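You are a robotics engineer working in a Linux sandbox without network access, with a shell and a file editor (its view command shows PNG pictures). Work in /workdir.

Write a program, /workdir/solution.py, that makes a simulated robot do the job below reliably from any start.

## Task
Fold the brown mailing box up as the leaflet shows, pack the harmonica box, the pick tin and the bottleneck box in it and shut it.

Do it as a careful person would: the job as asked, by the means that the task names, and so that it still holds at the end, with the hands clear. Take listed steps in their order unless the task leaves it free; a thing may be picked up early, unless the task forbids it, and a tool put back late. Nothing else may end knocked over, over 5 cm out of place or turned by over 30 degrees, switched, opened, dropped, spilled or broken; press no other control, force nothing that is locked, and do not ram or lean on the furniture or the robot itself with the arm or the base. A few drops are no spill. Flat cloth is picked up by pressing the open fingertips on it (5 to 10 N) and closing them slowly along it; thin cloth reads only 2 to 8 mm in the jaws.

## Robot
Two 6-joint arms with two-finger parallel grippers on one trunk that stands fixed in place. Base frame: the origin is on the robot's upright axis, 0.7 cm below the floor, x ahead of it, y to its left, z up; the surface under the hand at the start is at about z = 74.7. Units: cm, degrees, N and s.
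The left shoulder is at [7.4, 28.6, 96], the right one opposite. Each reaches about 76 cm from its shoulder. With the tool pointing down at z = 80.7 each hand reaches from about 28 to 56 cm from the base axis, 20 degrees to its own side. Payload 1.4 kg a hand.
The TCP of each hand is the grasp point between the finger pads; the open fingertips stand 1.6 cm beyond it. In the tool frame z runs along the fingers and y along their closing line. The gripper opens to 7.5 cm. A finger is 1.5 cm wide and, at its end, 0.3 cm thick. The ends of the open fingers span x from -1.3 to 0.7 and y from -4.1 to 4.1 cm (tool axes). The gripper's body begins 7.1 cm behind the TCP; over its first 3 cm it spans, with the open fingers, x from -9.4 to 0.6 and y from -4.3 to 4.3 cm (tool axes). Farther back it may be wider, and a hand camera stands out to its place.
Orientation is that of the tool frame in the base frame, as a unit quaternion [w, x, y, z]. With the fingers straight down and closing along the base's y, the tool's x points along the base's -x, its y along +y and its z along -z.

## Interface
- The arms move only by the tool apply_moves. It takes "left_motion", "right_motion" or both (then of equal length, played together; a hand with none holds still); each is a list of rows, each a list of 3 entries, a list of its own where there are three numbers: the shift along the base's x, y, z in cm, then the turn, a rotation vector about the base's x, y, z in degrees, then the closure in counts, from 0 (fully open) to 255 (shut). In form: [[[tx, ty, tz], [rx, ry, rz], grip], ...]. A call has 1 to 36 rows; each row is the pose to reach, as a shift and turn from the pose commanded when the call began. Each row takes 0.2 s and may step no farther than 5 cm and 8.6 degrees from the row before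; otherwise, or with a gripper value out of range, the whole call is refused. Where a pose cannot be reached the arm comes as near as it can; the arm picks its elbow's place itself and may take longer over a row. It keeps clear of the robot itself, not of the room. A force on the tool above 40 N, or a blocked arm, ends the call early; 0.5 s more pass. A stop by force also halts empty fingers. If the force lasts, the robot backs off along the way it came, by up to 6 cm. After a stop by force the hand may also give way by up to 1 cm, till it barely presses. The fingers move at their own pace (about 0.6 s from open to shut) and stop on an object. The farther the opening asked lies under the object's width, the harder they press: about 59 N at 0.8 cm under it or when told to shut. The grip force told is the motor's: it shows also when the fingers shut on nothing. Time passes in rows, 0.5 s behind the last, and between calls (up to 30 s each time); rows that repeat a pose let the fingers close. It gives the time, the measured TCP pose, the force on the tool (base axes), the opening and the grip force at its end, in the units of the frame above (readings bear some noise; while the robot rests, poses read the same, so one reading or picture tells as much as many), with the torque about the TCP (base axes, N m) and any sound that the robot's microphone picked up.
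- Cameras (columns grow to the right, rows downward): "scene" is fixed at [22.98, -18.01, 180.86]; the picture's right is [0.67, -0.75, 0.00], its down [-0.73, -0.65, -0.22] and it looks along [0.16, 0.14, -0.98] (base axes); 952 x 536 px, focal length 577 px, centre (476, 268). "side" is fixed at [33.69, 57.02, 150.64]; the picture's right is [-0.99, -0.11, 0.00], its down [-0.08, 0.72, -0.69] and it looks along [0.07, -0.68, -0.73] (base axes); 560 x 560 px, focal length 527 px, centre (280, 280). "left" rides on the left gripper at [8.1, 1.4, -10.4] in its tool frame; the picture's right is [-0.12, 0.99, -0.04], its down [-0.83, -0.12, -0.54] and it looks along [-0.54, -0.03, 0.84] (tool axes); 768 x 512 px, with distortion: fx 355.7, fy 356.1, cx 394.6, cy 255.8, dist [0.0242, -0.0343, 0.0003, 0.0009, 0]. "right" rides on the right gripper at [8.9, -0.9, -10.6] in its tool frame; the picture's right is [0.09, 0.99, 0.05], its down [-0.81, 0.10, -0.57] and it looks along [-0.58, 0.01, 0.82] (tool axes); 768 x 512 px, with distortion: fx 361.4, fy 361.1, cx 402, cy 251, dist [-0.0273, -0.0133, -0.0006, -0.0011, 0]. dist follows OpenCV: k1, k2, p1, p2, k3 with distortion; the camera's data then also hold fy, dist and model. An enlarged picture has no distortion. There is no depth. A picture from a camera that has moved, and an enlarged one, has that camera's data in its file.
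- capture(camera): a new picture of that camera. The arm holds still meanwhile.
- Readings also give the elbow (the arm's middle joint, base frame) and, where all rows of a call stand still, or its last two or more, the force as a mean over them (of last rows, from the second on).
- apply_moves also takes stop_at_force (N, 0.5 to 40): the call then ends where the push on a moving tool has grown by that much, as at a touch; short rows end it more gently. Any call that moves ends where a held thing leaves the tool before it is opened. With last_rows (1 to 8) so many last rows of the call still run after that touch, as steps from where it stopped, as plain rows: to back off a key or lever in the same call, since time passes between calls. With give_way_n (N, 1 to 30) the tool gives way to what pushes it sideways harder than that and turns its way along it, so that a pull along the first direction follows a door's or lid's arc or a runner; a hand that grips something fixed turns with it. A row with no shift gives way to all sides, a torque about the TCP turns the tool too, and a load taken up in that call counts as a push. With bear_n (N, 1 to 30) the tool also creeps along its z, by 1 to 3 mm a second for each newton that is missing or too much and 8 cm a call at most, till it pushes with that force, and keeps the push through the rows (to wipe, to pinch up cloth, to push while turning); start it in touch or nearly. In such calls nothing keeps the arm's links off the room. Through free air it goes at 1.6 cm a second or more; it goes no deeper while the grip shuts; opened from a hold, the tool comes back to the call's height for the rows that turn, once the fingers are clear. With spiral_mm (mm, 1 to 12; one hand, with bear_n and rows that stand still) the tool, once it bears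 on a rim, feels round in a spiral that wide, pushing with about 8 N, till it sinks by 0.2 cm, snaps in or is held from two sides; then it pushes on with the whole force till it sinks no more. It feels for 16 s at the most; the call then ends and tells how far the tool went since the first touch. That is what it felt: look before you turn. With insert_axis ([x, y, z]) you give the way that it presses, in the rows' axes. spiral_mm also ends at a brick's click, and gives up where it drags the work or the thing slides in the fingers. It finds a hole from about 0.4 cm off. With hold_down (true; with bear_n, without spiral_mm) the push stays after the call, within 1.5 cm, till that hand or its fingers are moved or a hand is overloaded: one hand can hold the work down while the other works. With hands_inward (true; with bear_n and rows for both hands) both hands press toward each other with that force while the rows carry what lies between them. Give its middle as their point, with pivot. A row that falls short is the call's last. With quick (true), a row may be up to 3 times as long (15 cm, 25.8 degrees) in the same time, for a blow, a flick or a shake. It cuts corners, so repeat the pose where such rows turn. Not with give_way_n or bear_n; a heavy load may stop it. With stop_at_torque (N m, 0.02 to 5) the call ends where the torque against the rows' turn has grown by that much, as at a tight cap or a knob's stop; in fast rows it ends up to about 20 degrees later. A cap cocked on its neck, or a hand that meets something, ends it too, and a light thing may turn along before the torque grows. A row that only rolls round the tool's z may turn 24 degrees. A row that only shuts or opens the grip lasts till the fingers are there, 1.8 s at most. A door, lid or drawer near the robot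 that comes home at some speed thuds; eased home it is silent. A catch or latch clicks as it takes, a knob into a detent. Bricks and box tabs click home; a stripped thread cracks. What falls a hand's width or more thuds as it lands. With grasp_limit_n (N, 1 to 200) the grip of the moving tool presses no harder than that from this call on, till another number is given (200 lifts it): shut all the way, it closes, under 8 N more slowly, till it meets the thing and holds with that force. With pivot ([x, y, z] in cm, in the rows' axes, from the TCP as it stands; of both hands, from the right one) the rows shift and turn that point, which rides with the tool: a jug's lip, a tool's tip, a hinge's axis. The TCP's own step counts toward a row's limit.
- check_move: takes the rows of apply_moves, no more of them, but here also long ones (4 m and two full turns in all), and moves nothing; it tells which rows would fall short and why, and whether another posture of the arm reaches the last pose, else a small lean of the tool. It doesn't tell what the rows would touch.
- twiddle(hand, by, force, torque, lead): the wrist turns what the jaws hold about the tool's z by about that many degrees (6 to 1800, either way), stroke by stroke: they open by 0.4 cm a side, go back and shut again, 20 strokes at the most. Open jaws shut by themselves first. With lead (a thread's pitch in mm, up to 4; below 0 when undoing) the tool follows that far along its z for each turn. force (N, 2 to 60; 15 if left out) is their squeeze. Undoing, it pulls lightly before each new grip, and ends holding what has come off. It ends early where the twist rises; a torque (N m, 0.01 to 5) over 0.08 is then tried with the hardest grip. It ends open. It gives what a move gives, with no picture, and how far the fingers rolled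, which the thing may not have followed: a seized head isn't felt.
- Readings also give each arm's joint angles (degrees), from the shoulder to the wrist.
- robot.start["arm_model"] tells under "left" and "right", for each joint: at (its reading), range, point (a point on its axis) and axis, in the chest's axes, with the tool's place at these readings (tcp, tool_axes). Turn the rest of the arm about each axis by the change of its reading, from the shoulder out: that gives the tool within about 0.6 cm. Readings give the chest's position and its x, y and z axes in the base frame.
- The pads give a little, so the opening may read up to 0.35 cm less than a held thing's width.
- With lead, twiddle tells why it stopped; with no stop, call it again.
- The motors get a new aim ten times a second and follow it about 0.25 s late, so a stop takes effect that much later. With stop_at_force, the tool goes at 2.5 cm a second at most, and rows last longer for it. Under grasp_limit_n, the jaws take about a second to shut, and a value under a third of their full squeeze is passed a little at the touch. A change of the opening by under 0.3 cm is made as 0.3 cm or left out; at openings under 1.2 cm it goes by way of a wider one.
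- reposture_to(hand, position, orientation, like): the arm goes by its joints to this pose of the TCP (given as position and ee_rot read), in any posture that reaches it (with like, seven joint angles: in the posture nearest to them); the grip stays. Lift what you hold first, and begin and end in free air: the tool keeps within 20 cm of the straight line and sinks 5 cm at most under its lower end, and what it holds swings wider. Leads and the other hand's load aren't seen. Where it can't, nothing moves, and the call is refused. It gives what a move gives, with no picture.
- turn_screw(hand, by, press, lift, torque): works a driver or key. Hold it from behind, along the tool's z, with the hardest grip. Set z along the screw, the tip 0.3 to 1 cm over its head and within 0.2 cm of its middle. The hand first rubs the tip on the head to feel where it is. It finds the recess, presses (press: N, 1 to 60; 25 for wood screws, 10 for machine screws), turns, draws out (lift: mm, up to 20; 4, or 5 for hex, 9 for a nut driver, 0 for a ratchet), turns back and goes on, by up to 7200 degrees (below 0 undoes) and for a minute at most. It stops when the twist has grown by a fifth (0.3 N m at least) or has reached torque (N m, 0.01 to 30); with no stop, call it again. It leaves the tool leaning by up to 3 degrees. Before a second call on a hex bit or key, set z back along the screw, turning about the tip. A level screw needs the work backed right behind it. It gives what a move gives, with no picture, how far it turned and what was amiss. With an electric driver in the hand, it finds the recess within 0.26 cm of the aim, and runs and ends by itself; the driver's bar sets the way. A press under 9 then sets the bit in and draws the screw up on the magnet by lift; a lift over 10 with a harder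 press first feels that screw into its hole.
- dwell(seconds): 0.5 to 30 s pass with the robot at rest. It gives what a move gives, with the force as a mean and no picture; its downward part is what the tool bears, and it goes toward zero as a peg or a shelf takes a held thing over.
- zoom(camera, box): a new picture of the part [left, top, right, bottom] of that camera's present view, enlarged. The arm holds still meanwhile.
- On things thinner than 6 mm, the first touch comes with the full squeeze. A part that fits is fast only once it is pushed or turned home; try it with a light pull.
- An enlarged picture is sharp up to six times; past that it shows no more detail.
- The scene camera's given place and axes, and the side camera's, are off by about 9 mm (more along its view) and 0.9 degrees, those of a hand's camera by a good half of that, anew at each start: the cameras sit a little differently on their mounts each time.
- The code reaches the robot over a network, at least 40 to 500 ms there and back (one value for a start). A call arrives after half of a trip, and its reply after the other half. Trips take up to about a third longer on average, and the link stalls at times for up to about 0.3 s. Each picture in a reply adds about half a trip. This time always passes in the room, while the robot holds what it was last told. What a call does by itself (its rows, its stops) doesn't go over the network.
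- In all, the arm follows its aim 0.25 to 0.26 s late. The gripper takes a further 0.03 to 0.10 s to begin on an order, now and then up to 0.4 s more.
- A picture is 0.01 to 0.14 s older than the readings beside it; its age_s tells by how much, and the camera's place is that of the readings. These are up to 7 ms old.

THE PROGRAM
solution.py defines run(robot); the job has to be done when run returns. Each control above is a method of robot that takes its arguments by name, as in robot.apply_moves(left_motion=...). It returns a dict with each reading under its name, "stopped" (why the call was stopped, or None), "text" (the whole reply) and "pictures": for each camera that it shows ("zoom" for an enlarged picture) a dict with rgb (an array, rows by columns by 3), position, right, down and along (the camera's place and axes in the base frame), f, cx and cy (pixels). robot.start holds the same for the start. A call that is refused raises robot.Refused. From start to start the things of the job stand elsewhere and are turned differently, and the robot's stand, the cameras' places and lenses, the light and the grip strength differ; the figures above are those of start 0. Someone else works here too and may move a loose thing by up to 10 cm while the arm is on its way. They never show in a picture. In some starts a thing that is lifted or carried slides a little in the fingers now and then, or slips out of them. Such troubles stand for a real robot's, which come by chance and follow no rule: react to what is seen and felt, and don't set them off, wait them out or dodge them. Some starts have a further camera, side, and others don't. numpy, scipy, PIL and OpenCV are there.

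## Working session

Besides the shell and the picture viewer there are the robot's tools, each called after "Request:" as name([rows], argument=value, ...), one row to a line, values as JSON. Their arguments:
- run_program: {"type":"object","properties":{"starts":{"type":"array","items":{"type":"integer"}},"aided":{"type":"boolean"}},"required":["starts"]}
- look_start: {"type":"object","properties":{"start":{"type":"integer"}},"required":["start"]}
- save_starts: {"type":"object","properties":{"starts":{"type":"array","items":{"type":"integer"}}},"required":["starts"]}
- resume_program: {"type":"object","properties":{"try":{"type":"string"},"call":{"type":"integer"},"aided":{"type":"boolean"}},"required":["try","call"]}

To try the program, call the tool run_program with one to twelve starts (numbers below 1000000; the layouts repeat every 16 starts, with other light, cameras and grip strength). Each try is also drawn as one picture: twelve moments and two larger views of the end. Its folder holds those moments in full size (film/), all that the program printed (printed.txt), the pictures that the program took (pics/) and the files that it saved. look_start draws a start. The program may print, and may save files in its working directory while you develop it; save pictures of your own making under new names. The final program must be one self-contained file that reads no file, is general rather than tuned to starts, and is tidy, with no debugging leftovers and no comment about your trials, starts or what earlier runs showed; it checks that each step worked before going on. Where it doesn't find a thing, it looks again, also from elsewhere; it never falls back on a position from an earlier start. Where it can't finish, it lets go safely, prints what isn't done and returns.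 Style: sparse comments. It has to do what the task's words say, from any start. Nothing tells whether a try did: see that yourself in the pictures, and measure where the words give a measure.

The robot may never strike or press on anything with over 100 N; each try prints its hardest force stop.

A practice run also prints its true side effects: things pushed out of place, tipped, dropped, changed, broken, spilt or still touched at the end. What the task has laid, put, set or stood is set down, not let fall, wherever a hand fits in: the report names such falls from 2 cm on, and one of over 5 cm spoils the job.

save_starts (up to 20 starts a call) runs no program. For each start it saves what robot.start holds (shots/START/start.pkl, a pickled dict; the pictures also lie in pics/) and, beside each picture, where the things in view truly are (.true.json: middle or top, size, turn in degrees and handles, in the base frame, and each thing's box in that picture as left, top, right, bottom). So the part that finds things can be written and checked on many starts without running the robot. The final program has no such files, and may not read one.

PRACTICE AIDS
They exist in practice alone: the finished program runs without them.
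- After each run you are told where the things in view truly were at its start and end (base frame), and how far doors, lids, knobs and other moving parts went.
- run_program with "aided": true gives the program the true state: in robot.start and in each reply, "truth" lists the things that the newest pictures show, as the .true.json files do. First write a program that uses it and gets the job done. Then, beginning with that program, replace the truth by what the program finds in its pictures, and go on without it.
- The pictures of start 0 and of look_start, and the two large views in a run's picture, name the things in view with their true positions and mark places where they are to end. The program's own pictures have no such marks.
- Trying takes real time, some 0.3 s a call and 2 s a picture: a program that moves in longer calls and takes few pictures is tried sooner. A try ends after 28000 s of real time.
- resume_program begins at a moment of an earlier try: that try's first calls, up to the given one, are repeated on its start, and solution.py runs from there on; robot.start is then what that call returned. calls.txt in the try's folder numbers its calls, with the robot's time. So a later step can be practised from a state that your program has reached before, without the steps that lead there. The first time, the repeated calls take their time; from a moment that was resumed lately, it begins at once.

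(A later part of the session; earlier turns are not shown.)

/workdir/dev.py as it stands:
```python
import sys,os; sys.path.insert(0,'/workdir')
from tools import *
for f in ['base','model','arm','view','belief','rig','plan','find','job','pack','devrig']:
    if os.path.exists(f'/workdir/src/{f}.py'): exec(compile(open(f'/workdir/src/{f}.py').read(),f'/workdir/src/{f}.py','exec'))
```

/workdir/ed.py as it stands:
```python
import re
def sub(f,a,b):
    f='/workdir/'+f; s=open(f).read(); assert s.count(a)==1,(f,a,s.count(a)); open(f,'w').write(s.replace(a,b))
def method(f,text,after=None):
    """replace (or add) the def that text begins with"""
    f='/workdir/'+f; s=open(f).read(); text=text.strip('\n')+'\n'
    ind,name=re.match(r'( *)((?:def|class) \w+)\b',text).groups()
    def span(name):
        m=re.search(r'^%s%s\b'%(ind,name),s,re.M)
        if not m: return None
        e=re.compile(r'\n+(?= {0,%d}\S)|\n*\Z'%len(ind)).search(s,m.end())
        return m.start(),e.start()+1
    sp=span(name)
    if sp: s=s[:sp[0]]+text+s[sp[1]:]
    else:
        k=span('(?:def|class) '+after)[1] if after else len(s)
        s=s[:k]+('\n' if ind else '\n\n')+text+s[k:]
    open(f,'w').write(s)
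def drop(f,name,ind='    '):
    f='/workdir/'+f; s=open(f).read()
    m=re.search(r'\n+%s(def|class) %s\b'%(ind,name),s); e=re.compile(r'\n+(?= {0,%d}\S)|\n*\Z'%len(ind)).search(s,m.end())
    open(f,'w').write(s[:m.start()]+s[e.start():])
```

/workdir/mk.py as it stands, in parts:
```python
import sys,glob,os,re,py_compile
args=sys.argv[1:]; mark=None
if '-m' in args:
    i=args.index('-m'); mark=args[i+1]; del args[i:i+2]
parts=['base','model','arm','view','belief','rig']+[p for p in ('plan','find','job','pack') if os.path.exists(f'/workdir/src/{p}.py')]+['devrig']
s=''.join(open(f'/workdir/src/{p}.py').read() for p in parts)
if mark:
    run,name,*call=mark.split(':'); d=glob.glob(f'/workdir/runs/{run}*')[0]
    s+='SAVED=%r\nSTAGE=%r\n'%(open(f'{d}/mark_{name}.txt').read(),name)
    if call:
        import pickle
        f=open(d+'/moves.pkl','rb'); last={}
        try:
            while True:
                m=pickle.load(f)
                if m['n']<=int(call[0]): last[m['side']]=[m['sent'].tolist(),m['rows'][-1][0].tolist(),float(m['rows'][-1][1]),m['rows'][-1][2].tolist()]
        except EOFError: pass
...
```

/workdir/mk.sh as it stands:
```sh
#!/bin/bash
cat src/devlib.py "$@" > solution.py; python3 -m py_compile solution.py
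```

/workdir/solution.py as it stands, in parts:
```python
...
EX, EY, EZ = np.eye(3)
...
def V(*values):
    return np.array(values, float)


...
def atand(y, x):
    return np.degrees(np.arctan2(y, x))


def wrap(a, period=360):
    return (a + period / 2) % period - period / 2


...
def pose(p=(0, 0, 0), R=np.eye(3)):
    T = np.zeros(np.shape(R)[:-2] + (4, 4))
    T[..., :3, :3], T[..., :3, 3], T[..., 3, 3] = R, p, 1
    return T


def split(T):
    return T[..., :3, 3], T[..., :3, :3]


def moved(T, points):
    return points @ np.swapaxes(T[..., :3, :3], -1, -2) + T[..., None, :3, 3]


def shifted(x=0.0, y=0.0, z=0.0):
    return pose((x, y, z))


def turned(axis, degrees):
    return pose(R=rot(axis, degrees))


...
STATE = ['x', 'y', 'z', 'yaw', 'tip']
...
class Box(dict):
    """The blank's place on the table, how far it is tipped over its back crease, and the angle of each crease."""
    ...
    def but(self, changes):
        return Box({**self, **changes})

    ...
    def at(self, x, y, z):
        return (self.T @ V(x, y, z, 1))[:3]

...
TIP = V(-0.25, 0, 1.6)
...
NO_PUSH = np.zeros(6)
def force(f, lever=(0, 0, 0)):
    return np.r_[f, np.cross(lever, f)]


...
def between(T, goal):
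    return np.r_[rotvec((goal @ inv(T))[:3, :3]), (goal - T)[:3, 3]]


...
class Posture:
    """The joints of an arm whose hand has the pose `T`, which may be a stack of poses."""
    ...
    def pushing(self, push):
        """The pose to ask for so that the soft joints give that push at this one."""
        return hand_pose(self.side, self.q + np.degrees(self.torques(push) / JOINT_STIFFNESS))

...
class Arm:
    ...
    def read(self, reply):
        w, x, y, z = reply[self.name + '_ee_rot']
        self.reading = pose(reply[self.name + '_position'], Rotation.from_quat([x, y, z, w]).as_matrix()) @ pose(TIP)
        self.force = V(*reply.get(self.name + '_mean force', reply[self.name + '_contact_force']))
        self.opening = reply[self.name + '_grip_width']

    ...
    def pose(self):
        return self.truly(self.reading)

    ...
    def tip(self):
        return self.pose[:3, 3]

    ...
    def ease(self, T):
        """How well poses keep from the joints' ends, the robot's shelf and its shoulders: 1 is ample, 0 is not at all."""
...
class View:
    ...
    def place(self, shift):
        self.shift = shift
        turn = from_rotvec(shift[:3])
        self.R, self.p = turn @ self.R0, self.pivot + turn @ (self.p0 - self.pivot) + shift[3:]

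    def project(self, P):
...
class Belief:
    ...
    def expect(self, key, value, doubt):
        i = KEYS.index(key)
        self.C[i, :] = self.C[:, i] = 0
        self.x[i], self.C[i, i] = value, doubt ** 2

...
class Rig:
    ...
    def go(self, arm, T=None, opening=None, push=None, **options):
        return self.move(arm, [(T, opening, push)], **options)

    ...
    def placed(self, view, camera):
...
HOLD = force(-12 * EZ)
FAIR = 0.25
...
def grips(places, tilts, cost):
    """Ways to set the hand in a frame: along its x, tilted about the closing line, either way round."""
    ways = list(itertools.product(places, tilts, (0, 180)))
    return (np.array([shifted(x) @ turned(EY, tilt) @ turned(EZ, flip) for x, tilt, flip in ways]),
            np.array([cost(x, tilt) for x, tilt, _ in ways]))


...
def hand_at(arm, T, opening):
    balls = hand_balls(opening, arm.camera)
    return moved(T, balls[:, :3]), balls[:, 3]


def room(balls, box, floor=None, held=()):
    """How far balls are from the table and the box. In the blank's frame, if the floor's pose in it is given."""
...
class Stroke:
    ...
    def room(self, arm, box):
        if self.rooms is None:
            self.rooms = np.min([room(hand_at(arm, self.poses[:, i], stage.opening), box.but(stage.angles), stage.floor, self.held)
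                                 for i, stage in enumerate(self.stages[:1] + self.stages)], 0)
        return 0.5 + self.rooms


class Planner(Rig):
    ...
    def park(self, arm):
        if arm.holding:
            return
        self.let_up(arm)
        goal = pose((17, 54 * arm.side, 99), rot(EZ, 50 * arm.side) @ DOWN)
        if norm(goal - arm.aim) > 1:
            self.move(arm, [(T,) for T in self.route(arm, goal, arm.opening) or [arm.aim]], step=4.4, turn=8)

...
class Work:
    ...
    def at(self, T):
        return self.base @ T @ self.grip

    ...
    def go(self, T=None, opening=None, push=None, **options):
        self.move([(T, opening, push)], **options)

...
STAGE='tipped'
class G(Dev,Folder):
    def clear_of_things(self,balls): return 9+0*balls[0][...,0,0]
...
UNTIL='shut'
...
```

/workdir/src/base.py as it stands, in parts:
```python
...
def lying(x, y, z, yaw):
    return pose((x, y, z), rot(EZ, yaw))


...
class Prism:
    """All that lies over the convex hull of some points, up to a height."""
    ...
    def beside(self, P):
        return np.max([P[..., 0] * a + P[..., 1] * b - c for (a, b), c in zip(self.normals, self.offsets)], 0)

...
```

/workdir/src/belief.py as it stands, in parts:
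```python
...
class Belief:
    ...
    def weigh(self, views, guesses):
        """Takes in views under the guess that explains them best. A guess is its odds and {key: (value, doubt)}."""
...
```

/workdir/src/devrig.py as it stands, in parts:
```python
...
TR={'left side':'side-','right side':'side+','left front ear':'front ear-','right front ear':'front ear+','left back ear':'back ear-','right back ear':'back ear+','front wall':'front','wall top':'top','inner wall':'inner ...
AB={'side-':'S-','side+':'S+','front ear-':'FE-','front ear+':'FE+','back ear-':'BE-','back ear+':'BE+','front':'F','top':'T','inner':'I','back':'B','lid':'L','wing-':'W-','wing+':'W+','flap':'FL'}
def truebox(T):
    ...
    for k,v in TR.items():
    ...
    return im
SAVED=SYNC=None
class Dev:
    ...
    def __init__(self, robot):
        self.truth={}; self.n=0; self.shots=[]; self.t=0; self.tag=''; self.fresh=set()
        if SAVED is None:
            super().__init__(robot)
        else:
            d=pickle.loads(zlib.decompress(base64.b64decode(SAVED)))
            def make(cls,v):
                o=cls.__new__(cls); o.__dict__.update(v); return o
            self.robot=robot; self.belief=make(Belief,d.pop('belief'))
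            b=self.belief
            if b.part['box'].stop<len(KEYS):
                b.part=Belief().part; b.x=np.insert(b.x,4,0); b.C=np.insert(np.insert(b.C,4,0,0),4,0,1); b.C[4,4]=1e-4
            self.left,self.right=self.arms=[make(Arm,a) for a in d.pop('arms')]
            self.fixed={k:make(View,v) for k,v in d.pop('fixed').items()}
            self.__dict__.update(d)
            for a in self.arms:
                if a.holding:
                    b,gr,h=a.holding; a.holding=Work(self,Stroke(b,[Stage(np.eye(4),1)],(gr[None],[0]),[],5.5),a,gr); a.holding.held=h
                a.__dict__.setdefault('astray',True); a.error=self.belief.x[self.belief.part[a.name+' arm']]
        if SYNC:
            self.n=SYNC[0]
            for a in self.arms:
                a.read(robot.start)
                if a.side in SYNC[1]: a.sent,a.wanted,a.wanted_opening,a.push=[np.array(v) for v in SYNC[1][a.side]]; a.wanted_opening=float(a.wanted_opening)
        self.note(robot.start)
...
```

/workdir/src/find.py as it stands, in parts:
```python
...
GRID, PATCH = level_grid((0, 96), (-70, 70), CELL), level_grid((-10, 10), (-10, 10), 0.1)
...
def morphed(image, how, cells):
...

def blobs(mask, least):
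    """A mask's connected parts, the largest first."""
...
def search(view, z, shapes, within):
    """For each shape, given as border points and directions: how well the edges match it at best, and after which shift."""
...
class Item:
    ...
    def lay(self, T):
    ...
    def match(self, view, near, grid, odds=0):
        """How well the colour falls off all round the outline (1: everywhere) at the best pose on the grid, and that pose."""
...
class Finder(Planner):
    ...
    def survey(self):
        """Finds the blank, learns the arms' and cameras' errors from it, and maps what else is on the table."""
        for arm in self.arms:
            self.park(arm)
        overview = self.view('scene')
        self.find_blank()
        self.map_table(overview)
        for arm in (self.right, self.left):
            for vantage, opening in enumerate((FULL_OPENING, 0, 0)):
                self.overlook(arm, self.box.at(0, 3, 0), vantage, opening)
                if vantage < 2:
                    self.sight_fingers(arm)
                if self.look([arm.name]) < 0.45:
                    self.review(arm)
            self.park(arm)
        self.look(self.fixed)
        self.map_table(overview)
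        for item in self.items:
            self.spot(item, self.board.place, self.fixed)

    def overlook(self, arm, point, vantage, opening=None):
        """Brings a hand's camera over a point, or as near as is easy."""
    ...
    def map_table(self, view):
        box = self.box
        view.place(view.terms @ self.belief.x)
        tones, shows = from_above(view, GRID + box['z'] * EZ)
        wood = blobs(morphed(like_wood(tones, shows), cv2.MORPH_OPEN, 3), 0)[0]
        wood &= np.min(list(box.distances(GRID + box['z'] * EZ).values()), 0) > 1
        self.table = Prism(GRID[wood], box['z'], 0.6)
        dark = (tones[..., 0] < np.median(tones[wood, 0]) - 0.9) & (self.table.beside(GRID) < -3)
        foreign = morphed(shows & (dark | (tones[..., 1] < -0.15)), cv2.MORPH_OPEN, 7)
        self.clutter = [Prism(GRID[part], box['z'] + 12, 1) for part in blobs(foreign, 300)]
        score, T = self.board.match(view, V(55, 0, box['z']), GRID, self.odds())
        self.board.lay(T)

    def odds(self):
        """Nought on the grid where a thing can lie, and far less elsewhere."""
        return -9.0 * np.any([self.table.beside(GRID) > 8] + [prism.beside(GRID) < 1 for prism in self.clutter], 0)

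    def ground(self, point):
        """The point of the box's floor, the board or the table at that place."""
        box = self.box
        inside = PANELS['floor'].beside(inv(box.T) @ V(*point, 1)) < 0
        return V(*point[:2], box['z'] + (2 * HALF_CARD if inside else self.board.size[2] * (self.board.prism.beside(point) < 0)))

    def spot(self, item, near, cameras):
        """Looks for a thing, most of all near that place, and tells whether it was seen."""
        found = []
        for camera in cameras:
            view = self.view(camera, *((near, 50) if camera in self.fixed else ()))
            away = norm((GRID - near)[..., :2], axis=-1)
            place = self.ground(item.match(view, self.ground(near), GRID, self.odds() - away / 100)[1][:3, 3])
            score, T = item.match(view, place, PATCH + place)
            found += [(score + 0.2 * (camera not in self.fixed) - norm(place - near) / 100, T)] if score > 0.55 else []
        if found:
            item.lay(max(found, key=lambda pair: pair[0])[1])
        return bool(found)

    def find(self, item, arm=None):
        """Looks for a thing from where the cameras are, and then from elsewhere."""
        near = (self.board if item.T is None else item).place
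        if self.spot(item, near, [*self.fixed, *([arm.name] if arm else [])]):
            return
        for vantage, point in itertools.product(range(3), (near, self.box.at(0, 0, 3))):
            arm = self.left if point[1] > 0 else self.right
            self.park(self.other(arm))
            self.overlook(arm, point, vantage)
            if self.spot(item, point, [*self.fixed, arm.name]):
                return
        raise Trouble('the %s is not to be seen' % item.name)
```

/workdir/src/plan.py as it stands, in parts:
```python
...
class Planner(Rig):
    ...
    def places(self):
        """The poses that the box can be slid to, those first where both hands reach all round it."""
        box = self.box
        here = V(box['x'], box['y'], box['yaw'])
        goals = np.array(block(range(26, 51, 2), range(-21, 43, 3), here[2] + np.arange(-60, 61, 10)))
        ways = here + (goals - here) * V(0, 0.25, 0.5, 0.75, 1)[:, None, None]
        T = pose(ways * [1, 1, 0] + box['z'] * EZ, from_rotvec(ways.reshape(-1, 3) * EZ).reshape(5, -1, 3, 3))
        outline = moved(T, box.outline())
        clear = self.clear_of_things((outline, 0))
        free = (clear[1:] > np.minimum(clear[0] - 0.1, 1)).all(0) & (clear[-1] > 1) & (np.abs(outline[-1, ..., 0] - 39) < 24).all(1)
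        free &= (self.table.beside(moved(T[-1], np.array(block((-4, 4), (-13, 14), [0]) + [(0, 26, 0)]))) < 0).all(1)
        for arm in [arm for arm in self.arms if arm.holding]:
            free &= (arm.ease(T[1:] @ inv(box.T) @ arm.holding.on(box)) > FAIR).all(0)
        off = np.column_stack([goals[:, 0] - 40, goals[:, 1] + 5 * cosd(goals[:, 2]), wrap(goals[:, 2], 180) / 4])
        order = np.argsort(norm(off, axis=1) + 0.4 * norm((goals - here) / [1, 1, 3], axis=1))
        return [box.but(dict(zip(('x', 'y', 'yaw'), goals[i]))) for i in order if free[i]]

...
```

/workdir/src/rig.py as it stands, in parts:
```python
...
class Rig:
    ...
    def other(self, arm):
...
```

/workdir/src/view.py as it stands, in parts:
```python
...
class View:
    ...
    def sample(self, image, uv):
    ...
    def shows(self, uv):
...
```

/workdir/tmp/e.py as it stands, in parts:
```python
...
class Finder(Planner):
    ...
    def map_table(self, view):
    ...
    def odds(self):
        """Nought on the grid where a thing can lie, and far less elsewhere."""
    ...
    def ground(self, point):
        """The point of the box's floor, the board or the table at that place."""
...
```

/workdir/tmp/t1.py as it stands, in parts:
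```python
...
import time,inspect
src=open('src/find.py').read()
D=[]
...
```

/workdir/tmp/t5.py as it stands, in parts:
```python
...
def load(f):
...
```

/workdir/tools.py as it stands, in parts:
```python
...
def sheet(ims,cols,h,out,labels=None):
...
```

```bash
cd /workdir && cp src/devrig.py old/devrig_079.py && python3 - <<'EOF'
s=open('src/devrig.py').read()
s=s[:s.index('SAVED=SYNC')]+'''SAVED=STAGE=UNTIL=None; NOSIDE=False; VERBOSE=()
STAGES=['survey','fold_sides','fold_ears','fold_front','fold_back','fold_wings','pack_all','shut_lid']
import io,traceback
Plain=Job
class Job(Plain):
    verbose=False
    def __init__(self, robot):
        self.truth={}; self.n=0; self.shots=[]; self.t=0; self.tag=''; self.fresh=set(); self.chosen=''
        super().__init__(robot)
        if SAVED:
            u=pickle.Unpickler(io.BytesIO(zlib.decompress(base64.b64decode(SAVED))))
            class U(pickle.Unpickler):
                def persistent_load(s,k): return self if k=='self' else globals()[k]
            fixed=self.fixed
            self.__dict__.update(U(io.BytesIO(zlib.decompress(base64.b64decode(SAVED)))).load())
            for a in self.arms: a.error=self.belief.x[self.belief.part[a.name+' arm']]
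        if NOSIDE: self.fixed.pop('side',None)
        self.note(robot.start)
    def mark(self,name):
        self.call('dwell',seconds=0.5)
        for v in self.fixed.values(): v.rgb=v.tones=v.free=None
        class P(pickle.Pickler):
            def persistent_id(s,o): return 'self' if o is self else o.__name__ if isinstance(o,type) and globals().get(o.__name__) is o and o.__module__==__name__ else None
        f=io.BytesIO(); P(f).dump({k:v for k,v in self.__dict__.items() if k not in('robot','shots','views','reply')})
        open('mark_%s.txt'%name,'w').write(base64.b64encode(zlib.compress(f.getvalue())).decode())
        self.log('MARK',name,self.n,'t=%.0f'%self.t)
    def log(self,*a):
        with open('log.txt','a') as f: print(*a,file=f)
    def note(self,r):
        self.t=r.get('t',self.t); self.reply=r
        for t in r.get('truth') or []:
            k=t['name'].replace('brown mailing box','').strip() or 'base'; self.truth[k]=t; self.fresh.add(TR.get(k,k))
    def call(self,control,**kw):
        self.n+=1
        if control=='apply_moves': self.fresh=set()
        r=super().call(control,**kw); self.note(r)
        if control not in('zoom','capture','check_move'):
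            extra=[l for l in r['text'].split('\\n') if not re.match(r'(None|stops so|t:|left_|right_|chest|left joints|right joints)',l)]
            if extra: self.log('   !! [%d]'%self.n,self.tag,re.sub(r'\\(the readings.*|out of reach, app.*?can:','',' / '.join(extra)))
        return r
    def play(self,arm,rows,options,*a):
        ok=super().play(arm,rows,options,*a); r=self.reply
        with open('moves.pkl','ab') as f: pickle.dump(dict(n=self.n,ok=ok,side=arm.side,sent=arm.sent,rows=rows,read=arm.reading,F=r[arm.name+'_contact_force'],Fm=arm.force,M=r[arm.name+'_moment'],tag=self.tag,w=arm.opening),f)
        with open('long.txt','a') as f: print(self.state(),file=f)
        if self.tag.split(' ')[0] in VERBOSE and not self.__dict__.get('travelling'): self.snap()
        return ok
    def travel(self,*a,**k):
        self.travelling=True
        try: super().travel(*a,**k)
        finally: self.travelling=False
    def view(self,camera,*a):
        v=super().view(camera,*a); v.n,v.cam=self.n,camera; self.__dict__.setdefault('views',[]).append(v); del self.views[:-6]
        return v
    def keep(self,view,im=None):
        cv2.imwrite('v%04d.jpg'%view.n,view.rgb[:,:,::-1] if im is None else im,[1,85])
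        self.shots.append(dict(n=view.n,cam=view.cam,tag=self.tag))
        pickle.dump(self.shots,open('shots.pkl','wb'))
    def packview(self,v):
        return dict(view={a:b for a,b in v.__dict__.items() if a not in('rgb','tones','free')},rgb=cv2.imencode('.jpg',v.rgb,[1,97,cv2.IMWRITE_JPEG_SAMPLING_FACTOR,0x111111])[1],free=cv2.imencode('.png',v.free)[1])
    def look(self,cameras,*a):
        before=(self.belief.x.copy(),self.belief.C.copy())
        s=self.support=super().look(cameras,*a); vs=self.views[-len(cameras):]
        for v in vs: self.keep(v,draw(v,self.box))
        pickle.dump(dict(views=[self.packview(v) for v in vs],before=before,truth=self.truth,fresh=self.fresh,a=a,tag=self.tag),open('f%04d.pkl'%self.n,'wb'))
        if s<0.5: self.log('   [%d] %s %s %.2f'%(self.n,self.tag,list(cameras),s))
        return s
    def spot(self,item,near,cameras):
        ok=super().spot(item,near,cameras); vs=self.views[-len(cameras):]; t=self.truth.get(item.name)
        for v in vs:
            im=v.rgb[:,:,::-1].copy()
            if ok: cv2.polylines(im,[cv2.convexHull(np.int32(v.project(moved(item.T,item.corners))))],True,(0,255,0),1)
            self.keep(v,im)
        pickle.dump(dict(views=[self.packview(v) for v in vs],near=near,item=item.name,truth=self.truth,x=self.belief.x),open('i%04d.pkl'%self.n,'wb'))
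        self.log('   [%d] spot %s %s'%(self.n,item.name[:4],'+'.join(c[:2] for c in cameras)),'LOST' if not ok else item.place.round(1),*([] if not(ok and t) else ['err',(item.place-V(*t['centre'][:2],t['foot_top_z'][0])).round(1),'' if item.round else '%+.0f'%wrap(atand(item.T[1,0],item.T[0,0])-t['yaw'],180),'TILT%d'%t['tilt'] if t['tilt']>3 else '']))
        return ok
    def snap(self,size=44,at=(0,3,3)):
        self.keep(self.view('side' if 'side' in self.fixed else 'scene',min((a.tip for a in self.arms if not a.holding and not (a.push==HOLD).all()),key=lambda p:norm(p-self.box.at(0,5,0))),30))
    def review(self,*a,**k):
        r=super().review(*a,**k); self.log(self.state(True)); return r
    def set_hands(self,o):
        if o.score<0.5: self.log('   set %s %.2f'%(self.tag,o.score),o.arm and o.arm.name)
        return super().set_hands(o)
    def recover(self):
        self.log('   MISHAP',self.tag,sys.exc_info()[1]); super().recover()
    def state(self,review=False):
        b=self.box; f=lambda v,d:'['+' '.join('%.*f'%(d,x) for x in v)+']'
        T=truebox(self.truth) if 'base' in self.truth else b; key='was%d'%review
        was=self.__dict__.get(key,Box()); self.__dict__[key]=dict(T)
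        d=[wrap(b[k]-T[k]) for k in STATE[:4]]; s=''
        if max(abs(wrap(T[k]-was[k])) for k in STATE)>1: s+='box %.1f %.1f %.0f '%(T['x'],T['y'],T['yaw'])+('tilt%d '%self.truth['base']['tilt'] if 'base' in self.truth and self.truth['base']['tilt'] else '')
        if (np.abs(d)>[.5,.5,.35,2]).any(): s+='ERR(%+.1f %+.1f %+.1f %+.0f) '%tuple(d)
        wrong=lambda k: review and k in self.fresh and abs(b[k]-T[k])>5 and k not in('top','inner')
        s+=' '.join('%s=%.0f%s'%(AB[k],T[k],'(%.0f)'%b[k] if wrong(k) else '') for k in AB if abs(T[k]-was[k])>1.5 or wrong(k))
        if not review: s+=''.join(' | %s%s F%s w%.1f'%(a.name[0].upper(),f((inv(b.T)@a.pose)[:3,3],1),f(a.force@b.T[:3,:3],0),a.opening) for a in self.arms if a.tip[2]<b['z']+20 and not (a.push==HOLD).all())
        return '[%d] %s: %s'%(self.n,self.tag,s)
import sys
def tagged(name):
    def f(self,*a,**k):
        if name in STAGES and not (STAGES.index(STAGE) if STAGE else -1)<STAGES.index(name)<=(STAGES.index(UNTIL) if UNTIL else 9): return
        old=self.tag; self.tag=' '.join([name]+[AB.get(v,v) if isinstance(v,str) else v.name[:4] if isinstance(v,Item) else '%.0f,%.0f,%.0f'%(v['x'],v['y'],v['yaw']) for v in a[:1] if isinstance(v,(str,Item,Box))])
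        try: r=getattr(Plain,name)(self,*a,**k)
        except Exception as e:
            if name in STAGES: self.log('TROUBLE',self.tag,repr(e),*([] if isinstance(e,Trouble) else traceback.format_exc().split('\\n')[-7:-2]))
            raise
        if name in STAGES: self.mark(name)
        self.tag=old; return r
    setattr(Job,name,f)
for _n in STAGES+'break_crease stand_up overbend carry fold_ear lift_front roll_front lift_back raise_back lay_lid shut pack draw'.split(): tagged(_n)
def why(g,st,box=None):
    box=box or g.box
    for arm in [a for a in g.arms if not a.holding and st.only in (None,a)]:
        P=box.T@st.poses; E=arm.ease(P)
        R=np.array([room(hand_at(arm,st.poses[:,i],s.opening),box.but(s.angles),s.floor,st.held) for i,s in enumerate(st.stages[:1]+st.stages)]).T+0.5
        C=np.array([g.clear_of_things(hand_at(arm,P[:,i],s.opening),st.held) for i,s in enumerate(st.stages[:1]+st.stages)]).T/1.5
        i=np.argmax(np.min([E,R,C],0).min(1))
        g.log('  why',arm.name,'x%.0f t%.0f'%(st.grips[i][0,3],atand(st.grips[i][0,2],st.grips[i][2,2])),'ease',E[i].round(1),'room',R[i].round(1),'things',C[i].round(1),'q',Posture(arm.side,P[i,np.argmin(E[i])]).q.round())
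'''
s=s.replace("            u=pickle.Unpickler(io.BytesIO(zlib.decompress(base64.b64decode(SAVED))))\n","").replace("            fixed=self.fixed\n","").replace("""        super().__init__(robot)
        if SAVED:""","""        self.robot=robot
        if not SAVED: super().__init__(robot)
        else:""")
open('src/devrig.py','w').write(s)
open('mk.py','w').write('''import sys,glob,os,re,py_compile
args=sys.argv[1:]; mark=None
if '-m' in args:
    i=args.index('-m'); mark=args[i+1]; del args[i:i+2]
final='final' in args
s=''.join(open(f'/workdir/src/{p}.py').read() for p in ['base','model','arm','view','belief','rig','plan','find','job','pack']+['devrig']*(not final))
if mark:
    run,name=mark.split(':'); d=glob.glob(f'/workdir/runs/{run}*')[0]
    s+='SAVED=%r\\nSTAGE=%r\\n'%(open(f'{d}/mark_{name}.txt').read(),name)
    print(d,re.search(r'MARK %s (\\d+)'%name,open(d+'/log.txt').read()).group(0))
for a in args*(not final): s+=open(a).read() if os.path.exists(a) else a+'\\n'
open('/workdir/solution.py','w').write(s); py_compile.compile('/workdir/solution.py',doraise=True)
''')
open('dry.py','w').write('''"""Kinematic dry run on a layout: no pictures, strokes do what is expected. 100*k+layout jitters the layout."""
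import sys,os,pickle,json,glob,types
from dev import *
os.makedirs('/workdir/tmp/dry',exist_ok=True); os.chdir('/workdir/tmp/dry')
class Fake:
    Refused=OSError
    def __init__(s,k):
        s.seed=k//100; k%=100
        s.start=pickle.load(open(f'/workdir/shots/{k}/start.pkl','rb')); s.k=k
        s.start['truth']=[t for f in glob.glob(f'/workdir/shots/{k}/**/*.true.json',recursive=True) for t in json.load(open(f))['things']]
class Dry(Job):
    rows=0; loud=False
    def log(s,*a): print(*a,end='\\n' if s.loud or 'why' in a[0] else '; ')
    def call(s,*a,**k): return {'text':'','stopped':None}
    def play(s,arm,rows,options):
        prev=arm.sent
        for T,_,push in rows:
            P=Posture(arm.side,T).pushing(push); d=between(prev@pose(-TIP),P@pose(-TIP)); prev=P; s.rows+=1
            if norm(d[3:])>5 or norm(d[:3])>8.6: s.log('LONG ROW',s.tag,d)
            if arm.ease(P)<-0.3: s.log('TIGHT',s.tag,'%.2f'%arm.ease(P),Posture(arm.side,P).q.round()); break
        arm.wanted,arm.wanted_opening,arm.push=rows[-1]; arm.reading=arm.wanted; arm.sent=Posture(arm.side,arm.wanted).pushing(arm.push); s.rows+=4
        arm.opening=max(arm.wanted_opening,s.width if s.tag.startswith('pack ') else 0.3)
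        return True
    def survey(s):
        T=truebox(s.truth)
        for k in STATE[:4]: s.belief.expect(k,T[k],0.1)
        v=s.placed(s.fixed['scene'],'scene'); s.belief.weigh([v],[(0,{})]); s.map_table(v)
        for it in s.items: t=s.truth[it.name]; it.lay(lying(*t['centre'][:2],t['foot_top_z'][0],t['yaw']))
        mid=np.mean([it.place for it in s.items],0); d=(mid-s.board.place)*[1,1,0]
        if norm(d)>3.5: s.log('BOARD OFF',d)
        if s.robot.seed:
            r=np.random.default_rng(s.robot.seed*100+s.robot.k); a=r.uniform(-12,12); M=lying(r.uniform(-3,3),r.uniform(-8,8),0,0)@lying(35,0,0,a)@shifted(-35)
            for it in s.items+[s.board]: it.lay(M@it.T@turned(EZ,r.uniform(0,180)*(it.name[:3]=='bot')))
            for p in s.clutter+[s.table]: p.normals=p.normals@M[:2,:2].T; p.offsets=p.offsets+p.normals@M[:2,3]
            s.belief.x[:2]=(M@s.box.T)[:2,3]; s.belief.x[3]+=a
        s.log('at %.0f,%.0f,%.0f'%tuple(s.belief.x[[0,1,3]]))
        for a in s.arms: s.park(a)
    def look(s,*a,**k): return 1
    def spot(s,item,*a,**k):
        item.lay(pose(s.ground(item.place),item.T[:3,:3])); return True
    def mark(s,name): pass
    def seat_tabs(s,w): w.go(spot(-0.33,1.7),1,NO_PUSH); return True
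    def review(s,arm,expected=(),*a,**k):
        for n,v in dict(expected).items(): s.belief.expect(n,v-(8 if s.tag.startswith('stand') else 5 if s.tag.startswith('overbend S') else 0),1)
        return 1
    def carry(s,goal):
        h=s.holder; tag=s.tag; super().carry(goal); s.log('%s->%.0f,%.0f,%.0f%s'%(tag,s.box['x'],s.box['y'],s.box['yaw'],'H'*bool(h)))
    def set_hands(s,o):
        if o.score<FAIR: s.log('LOW %s %.2f'%(s.tag,o.score))
        return Plain.set_hands(s,o)
    def begin(s,*strokes):
        try: return super().begin(*strokes)
        except Trouble as e:
            if s.loud:
                for st in strokes: why(s,st)
            raise
    def pack(s,item,o,*a):
        s.width=item.size[1]; s.log('%s %s t%.0f %.2f'%(item.name[:4],o.arm.name[0],np.degrees(np.arccos(o.grip[2,2])),o.score)); super().pack(item,o,*a)
    def draw(s,item): s.log('DRAW '+item.name[:4]); super().draw(item)
if __name__=='__main__':
  for k in sys.argv[1:]:
    if k=='-v': Dry.loud=True; continue
    print('==',k,end=': '); g=Dry(Fake(int(k))); t=time.time()
    try:
        for n in STAGES: getattr(g,n)()
    except Trouble as e: pass
    print('t=%.0f cpu=%.0f'%(g.rows*.2,time.time()-t),flush=True)
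''')
open('lg','w').write('''#!/bin/bash
cd /workdir; if [ -n "$1" ]; then d=$(ls -d runs/$1* | head -1); else d=$(ls -dt runs/* | head -1); fi; echo $d; cut -c1-${2:-200} $d/log.txt
''')
EOF
./py dry.py 7 0 3
```

```text
== 7: at 37,19,170; fold_ear BE+->40,6,180; fold_ear BE-->38,3,180; break_crease W+->42,6,180H; harm l t41 0.94; bott r t41 0.40; pick l t46 0.47; t=575 cpu=14
== 0: BOARD OFF [-4.5 32.8  0. ]; at 35,9,156; fold_ear BE+->38,6,176; break_crease W+->42,12,176H; harm r t30 1.00; pick r t40 0.69; DRAW bott; DRAW bott; DRAW bott; DRAW bott; bott l t41 0.36; t=595 cpu=12
== 3: at 27,21,-179; overbend S-->32,9,-189; break_crease S+->38,12,-199; fold_ear BE+->44,36,-219; fold_ear BE+->42,30,-209; roll_front->32,9,-189; break_crease FL->30,18,-179H; LOW break_crease W+ 0.00; TROUBLE break_crease W+ Trouble('no hand reaches'); t=405 cpu=12
```

```bash
cd /workdir && cat > tmp/t6.py <<'EOF'
from dry import *
ims=[];lab=[]
for s in range(32):
    g=Dry(Fake(s)); T=truebox(g.truth)
    for k in STATE[:4]: g.belief.expect(k,T[k],0.1)
    v=g.placed(g.fixed['scene'],'scene'); fit=g.belief.weigh([v],[(0,{})])[0]; g.map_table(v)
    G=GRID+T['z']*EZ; uv=v.project(G); im=(v.sample(v.rgb,uv)*(0.5+0.5*v.shows(uv)[...,None])).astype(np.uint8)[:,:,::-1].copy()
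    for p,c in [(g.table,(255,255,255)),(g.board.prism,(0,255,0))]+[(p,(0,0,255)) for p in g.clutter]: im[np.abs(p.beside(GRID))<0.5]=c
    sc=g.board.match(v,V(55,0,T['z']),GRID,g.odds())[0]; s2=g.board.match(v,V(55,0,T['z']),GRID,g.odds()-9*(norm((GRID-g.board.place)[...,:2],axis=-1)<12))[0]
    ims.append(im[::-1,::-1]); lab.append('%d %.2f %.2f/%.2f'%(s,fit.support,sc,s2))
sheet(ims,8,160,'/workdir/tmp/v.png',lab)
EOF
./py tmp/t6.py
```

```text
(no output)
```

View /workdir/tmp/v.png

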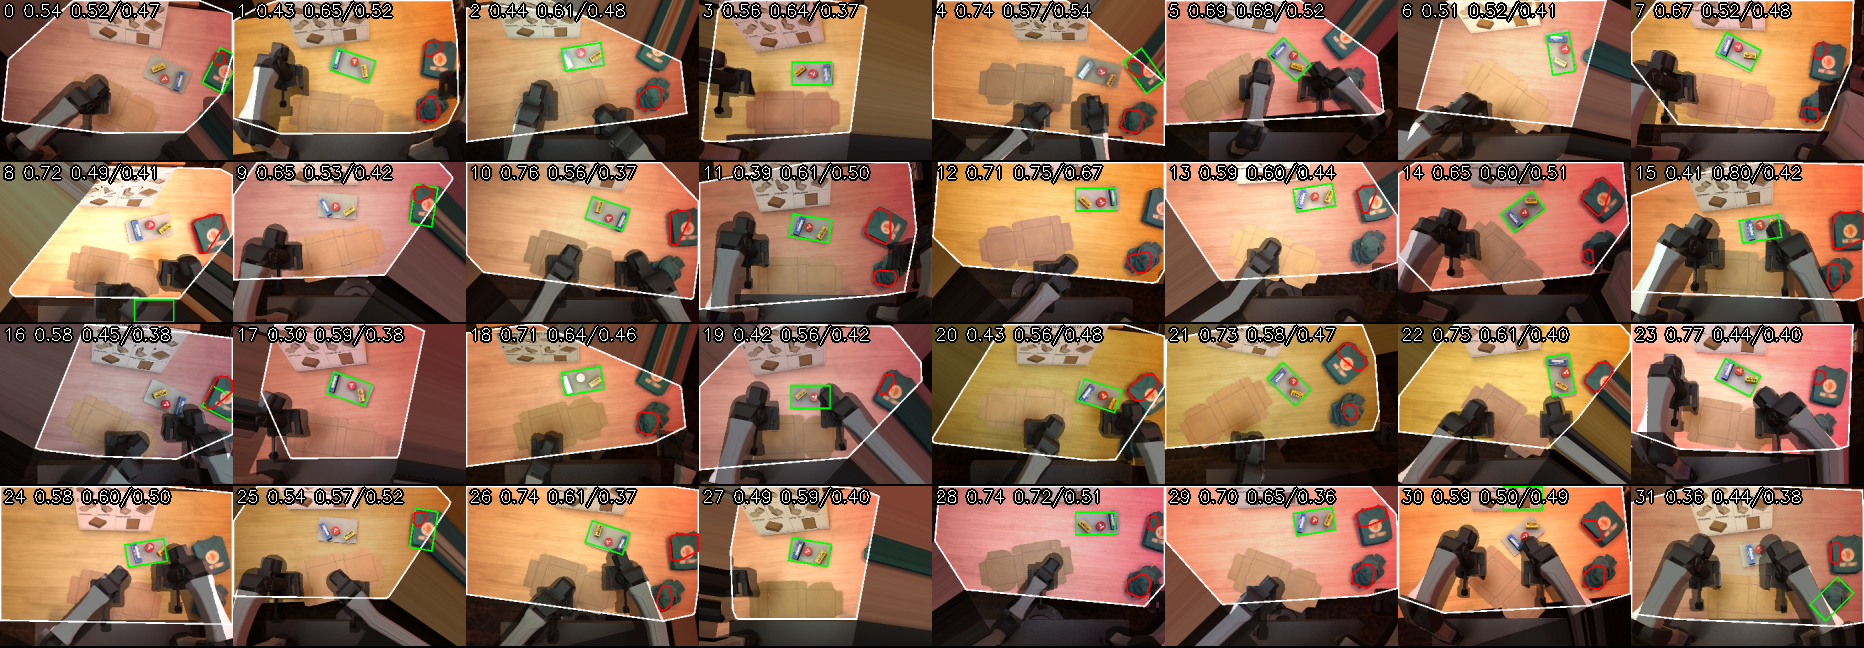

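```bash
cd /workdir && cat > tmp/e.py <<'EOF'
from ed import *
F='src/find.py'
sub(F,"""        dark = (tones[..., 0] < np.median(tones[wood, 0]) - 0.9) & (self.table.beside(GRID) < -3)
        foreign = morphed(shows & (dark | (tones[..., 1] < -0.15)), cv2.MORPH_OPEN, 7)
        self.clutter = [Prism(GRID[part], box['z'] + 12, 1) for part in blobs(foreign, 300)]
        score, T = self.board.match(view, V(55, 0, box['z']), GRID, self.odds())
        self.board.lay(T)
""","""        darker = (tones < np.median(tones[wood], 0) - V(0.35, 0.2, 0)).all(-1)
        self.clutter = [Prism(GRID[part], box['z'] + 12, 1) for part in blobs(morphed(shows & darker, cv2.MORPH_OPEN, 3), 500)
                        if np.mean(self.table.beside(GRID[part]) < 0) > 0.4]

    def find_board(self, view):
        middle = np.median([item.place for item in self.items], 0)
        self.board.lay(self.board.match(view, V(*middle[:2], self.box['z']), GRID, -norm((GRID - middle)[..., :2], axis=-1) / 40)[1])
""")
sub(F,"""        for item in self.items:
            self.spot(item, self.board.place, self.fixed)
""","""        for item in self.items:
            self.find(item)
        self.find_board(overview)
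""")
sub(F,"(self.board.prism.beside(point) < 0)))","on_board))")
sub(F,"""        return V(*point[:2], box['z'] + (2""","""        on_board = not self.board.prism or self.board.prism.beside(point) < 0
        return V(*point[:2], box['z'] + (2""")
sub(F,"near = (self.board if item.T is None else item).place","near = next((other.place for other in [item] + self.items if other.T is not None), V(58, -10, self.box['z']))")
sub(F,"view = self.view(camera, *((near, 50) if camera in self.fixed else ()))","view = self.view(camera, *((near, 70) if camera in self.fixed else ()))")
sub(F,"self.table.beside(GRID) > 8]","GRID[..., 0] < 18]")
sub(F,"if score > 0.55","if score > 0.58")
sub('src/plan.py',"(0, 26, 0)","(0, 29, 0)")
sub('dry.py',"        mid=np.mean","        s.find_board(v); mid=np.mean")
sub('tmp/t6.py',"g.map_table(v)\n","g.map_table(v)\n    for it in g.items: t=g.truth[it.name]; it.lay(lying(*t['centre'][:2],t['foot_top_z'][0],t['yaw']))\n    g.find_board(v)\n")
EOF
./py tmp/e.py; sed -i "s/^    sc=.*/    sc=s2=0/; s/lab.append(.*/lab.append(str(s))/" tmp/t6.py; ./py tmp/t6.py; (./py dry.py 0 1 2 4 5 6 8 > tmp/d1.txt &  ./py dry.py 9 10 11 12 13 14 15 > tmp/d2.txt; wait); cat tmp/d1.txt tmp/d2.txt
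```

```text
== 0: at 35,9,156; fold_ear BE+->40,6,166; fold_ear BE-->32,3,176; lift_back->38,3,166; break_crease W+->40,15,176H; harm r t30 1.00; pick r t40 0.69; DRAW bott; DRAW bott; DRAW bott; DRAW bott; DRAW bott; bott l t40 0.97; t=615 cpu=16
== 1: at 27,15,173; overbend S-->36,6,173; break_crease S+->38,6,163; fold_ear BE+->42,9,153; fold_ear BE-->36,3,173; raise_back->38,6,173H; break_crease W+->34,-3,193H; harm l t40 0.72; pick r t40 0.84; bott r t20 1.00; LOW shut 0.00; TROUBLE shut Trouble('no hand reaches'); t=577 cpu=19
== 2: at 33,21,-165; break_crease S+->40,6,-175; fold_ear BE-->36,6,-175; raise_back->38,12,-165H; stand_up W+->40,9,-175H; harm l t32 1.00; DRAW bott; DRAW bott; bott l t30 0.62; DRAW pick; pick r t40 0.39; shut->40,9,-165; t=618 cpu=18
== 4: at 43,6,-5; lift_back->40,-3,-5; harm r t20 1.00; pick r t15 0.75; bott r t10 1.00; t=553 cpu=9
== 5: at 46,26,28; fold_ear FE+->32,3,-2; fold_ear FE-->40,-6,-2; fold_ear BE+->38,-3,-2; harm l t41 1.00; pick r t40 0.36; bott r t30 1.00; t=575 cpu=13
== 6: at 42,11,147; fold_ear FE-->40,6,177; fold_ear BE-->38,3,177; break_crease W+->38,9,187H; pick r t40 0.69; bott r t30 1.00; DRAW harm; DRAW harm; DRAW harm; harm r t23 0.75; t=611 cpu=13
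== 8: at 30,9,169; break_crease S+->38,6,169; break_crease W+->32,-3,189H; TIGHT lay_lid -0.35 [-61.  21. 126.  12.   7.  19.]; TIGHT fold_wings -0.65 [-56.  23. 149. -35.  16.  20.]; TIGHT fold_wings -0.65 [-55.  17. 152. -32.  17.  20.]; harm r t30 0.93; pick r t40 0.69; bott r t20 1.00; t=533 cpu=10
== 9: at 40,15,-166; break_crease S+->42,9,-166; fold_ear BE-->40,3,-186; break_crease FL->40,6,-176H; break_crease W+->42,6,-176H; DRAW bott; bott l t41 0.86; DRAW harm; harm l t32 0.40; DRAW pick; pick l t40 0.53; t=583 cpu=17
== 10: at 39,14,164; fold_ear BE-->40,3,174; break_crease W+->40,9,184H; harm r t20 0.49; pick r t40 0.69; DRAW bott; DRAW bott; bott r t32 0.94; t=578 cpu=13
== 11: at 25,19,-179; overbend S-->36,6,-179; break_crease S+->38,9,-199; fold_ear BE+->34,3,-169; roll_front->36,3,-179; raise_back->40,9,-189H; break_crease W+->30,3,-159H; TIGHT lay_lid -0.43 [-62.  14. 129.  18.   1.   7.]; TIGHT fold_wings -1.45 [-60.  15. 161. -43.   5.   8.]; TIGHT fold_wings -1.44 [-59.   8. 164. -38.   6.   8.]; TIGHT pack_all -0.65 [-58. -19. 162.  -8.   6.   9.]; pick r t40 0.69; harm l t30 0.55; bott r t23 0.82; shut->34,6,-159; t=589 cpu=20
== 12: at 48,6,9; break_crease S+->40,-6,-1; fold_ear BE+->38,-3,-1; break_crease W-->42,-3,-11H; stand_up W-->46,-3,-1H; pick r t46 0.41; bott r t51 0.35; DRAW harm; harm r t50 0.61; t=576 cpu=18
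== 13: at 41,11,160; break_crease S-->40,6,180; fold_ear BE-->38,3,180; raise_back->40,6,180H; break_crease W+->40,6,190H; DRAW harm; DRAW harm; DRAW harm; harm r t20 0.29; DRAW pick; pick r t46 0.28; DRAW bott; DRAW bott; DRAW bott; DRAW bott; bott r t12 0.26; t=653 cpu=24
== 14: at 41,12,137; fold_ear FE-->40,6,177; fold_ear BE-->40,3,177; raise_back->40,6,187H; pick r t46 0.25; DRAW harm; harm r t32 0.62; DRAW bott; DRAW bott; bott r t41 0.34; t=648 cpu=15
== 15: at 29,8,176; break_crease S+->38,6,166; fold_ear BE-->38,3,176; break_crease W+->30,-6,196H; TIGHT lay_lid -0.56 [-68.  28. 110.  24.   1.   7.]; TIGHT fold_wings -1.40 [-66.  24. 144. -34.   4.   7.]; TIGHT fold_wings -1.37 [-66.  19. 147. -32.   4.   7.]; harm l t32 0.29; pick r t40 0.65; bott r t12 0.61; shut->36,-3,196; t=593 cpu=15
```

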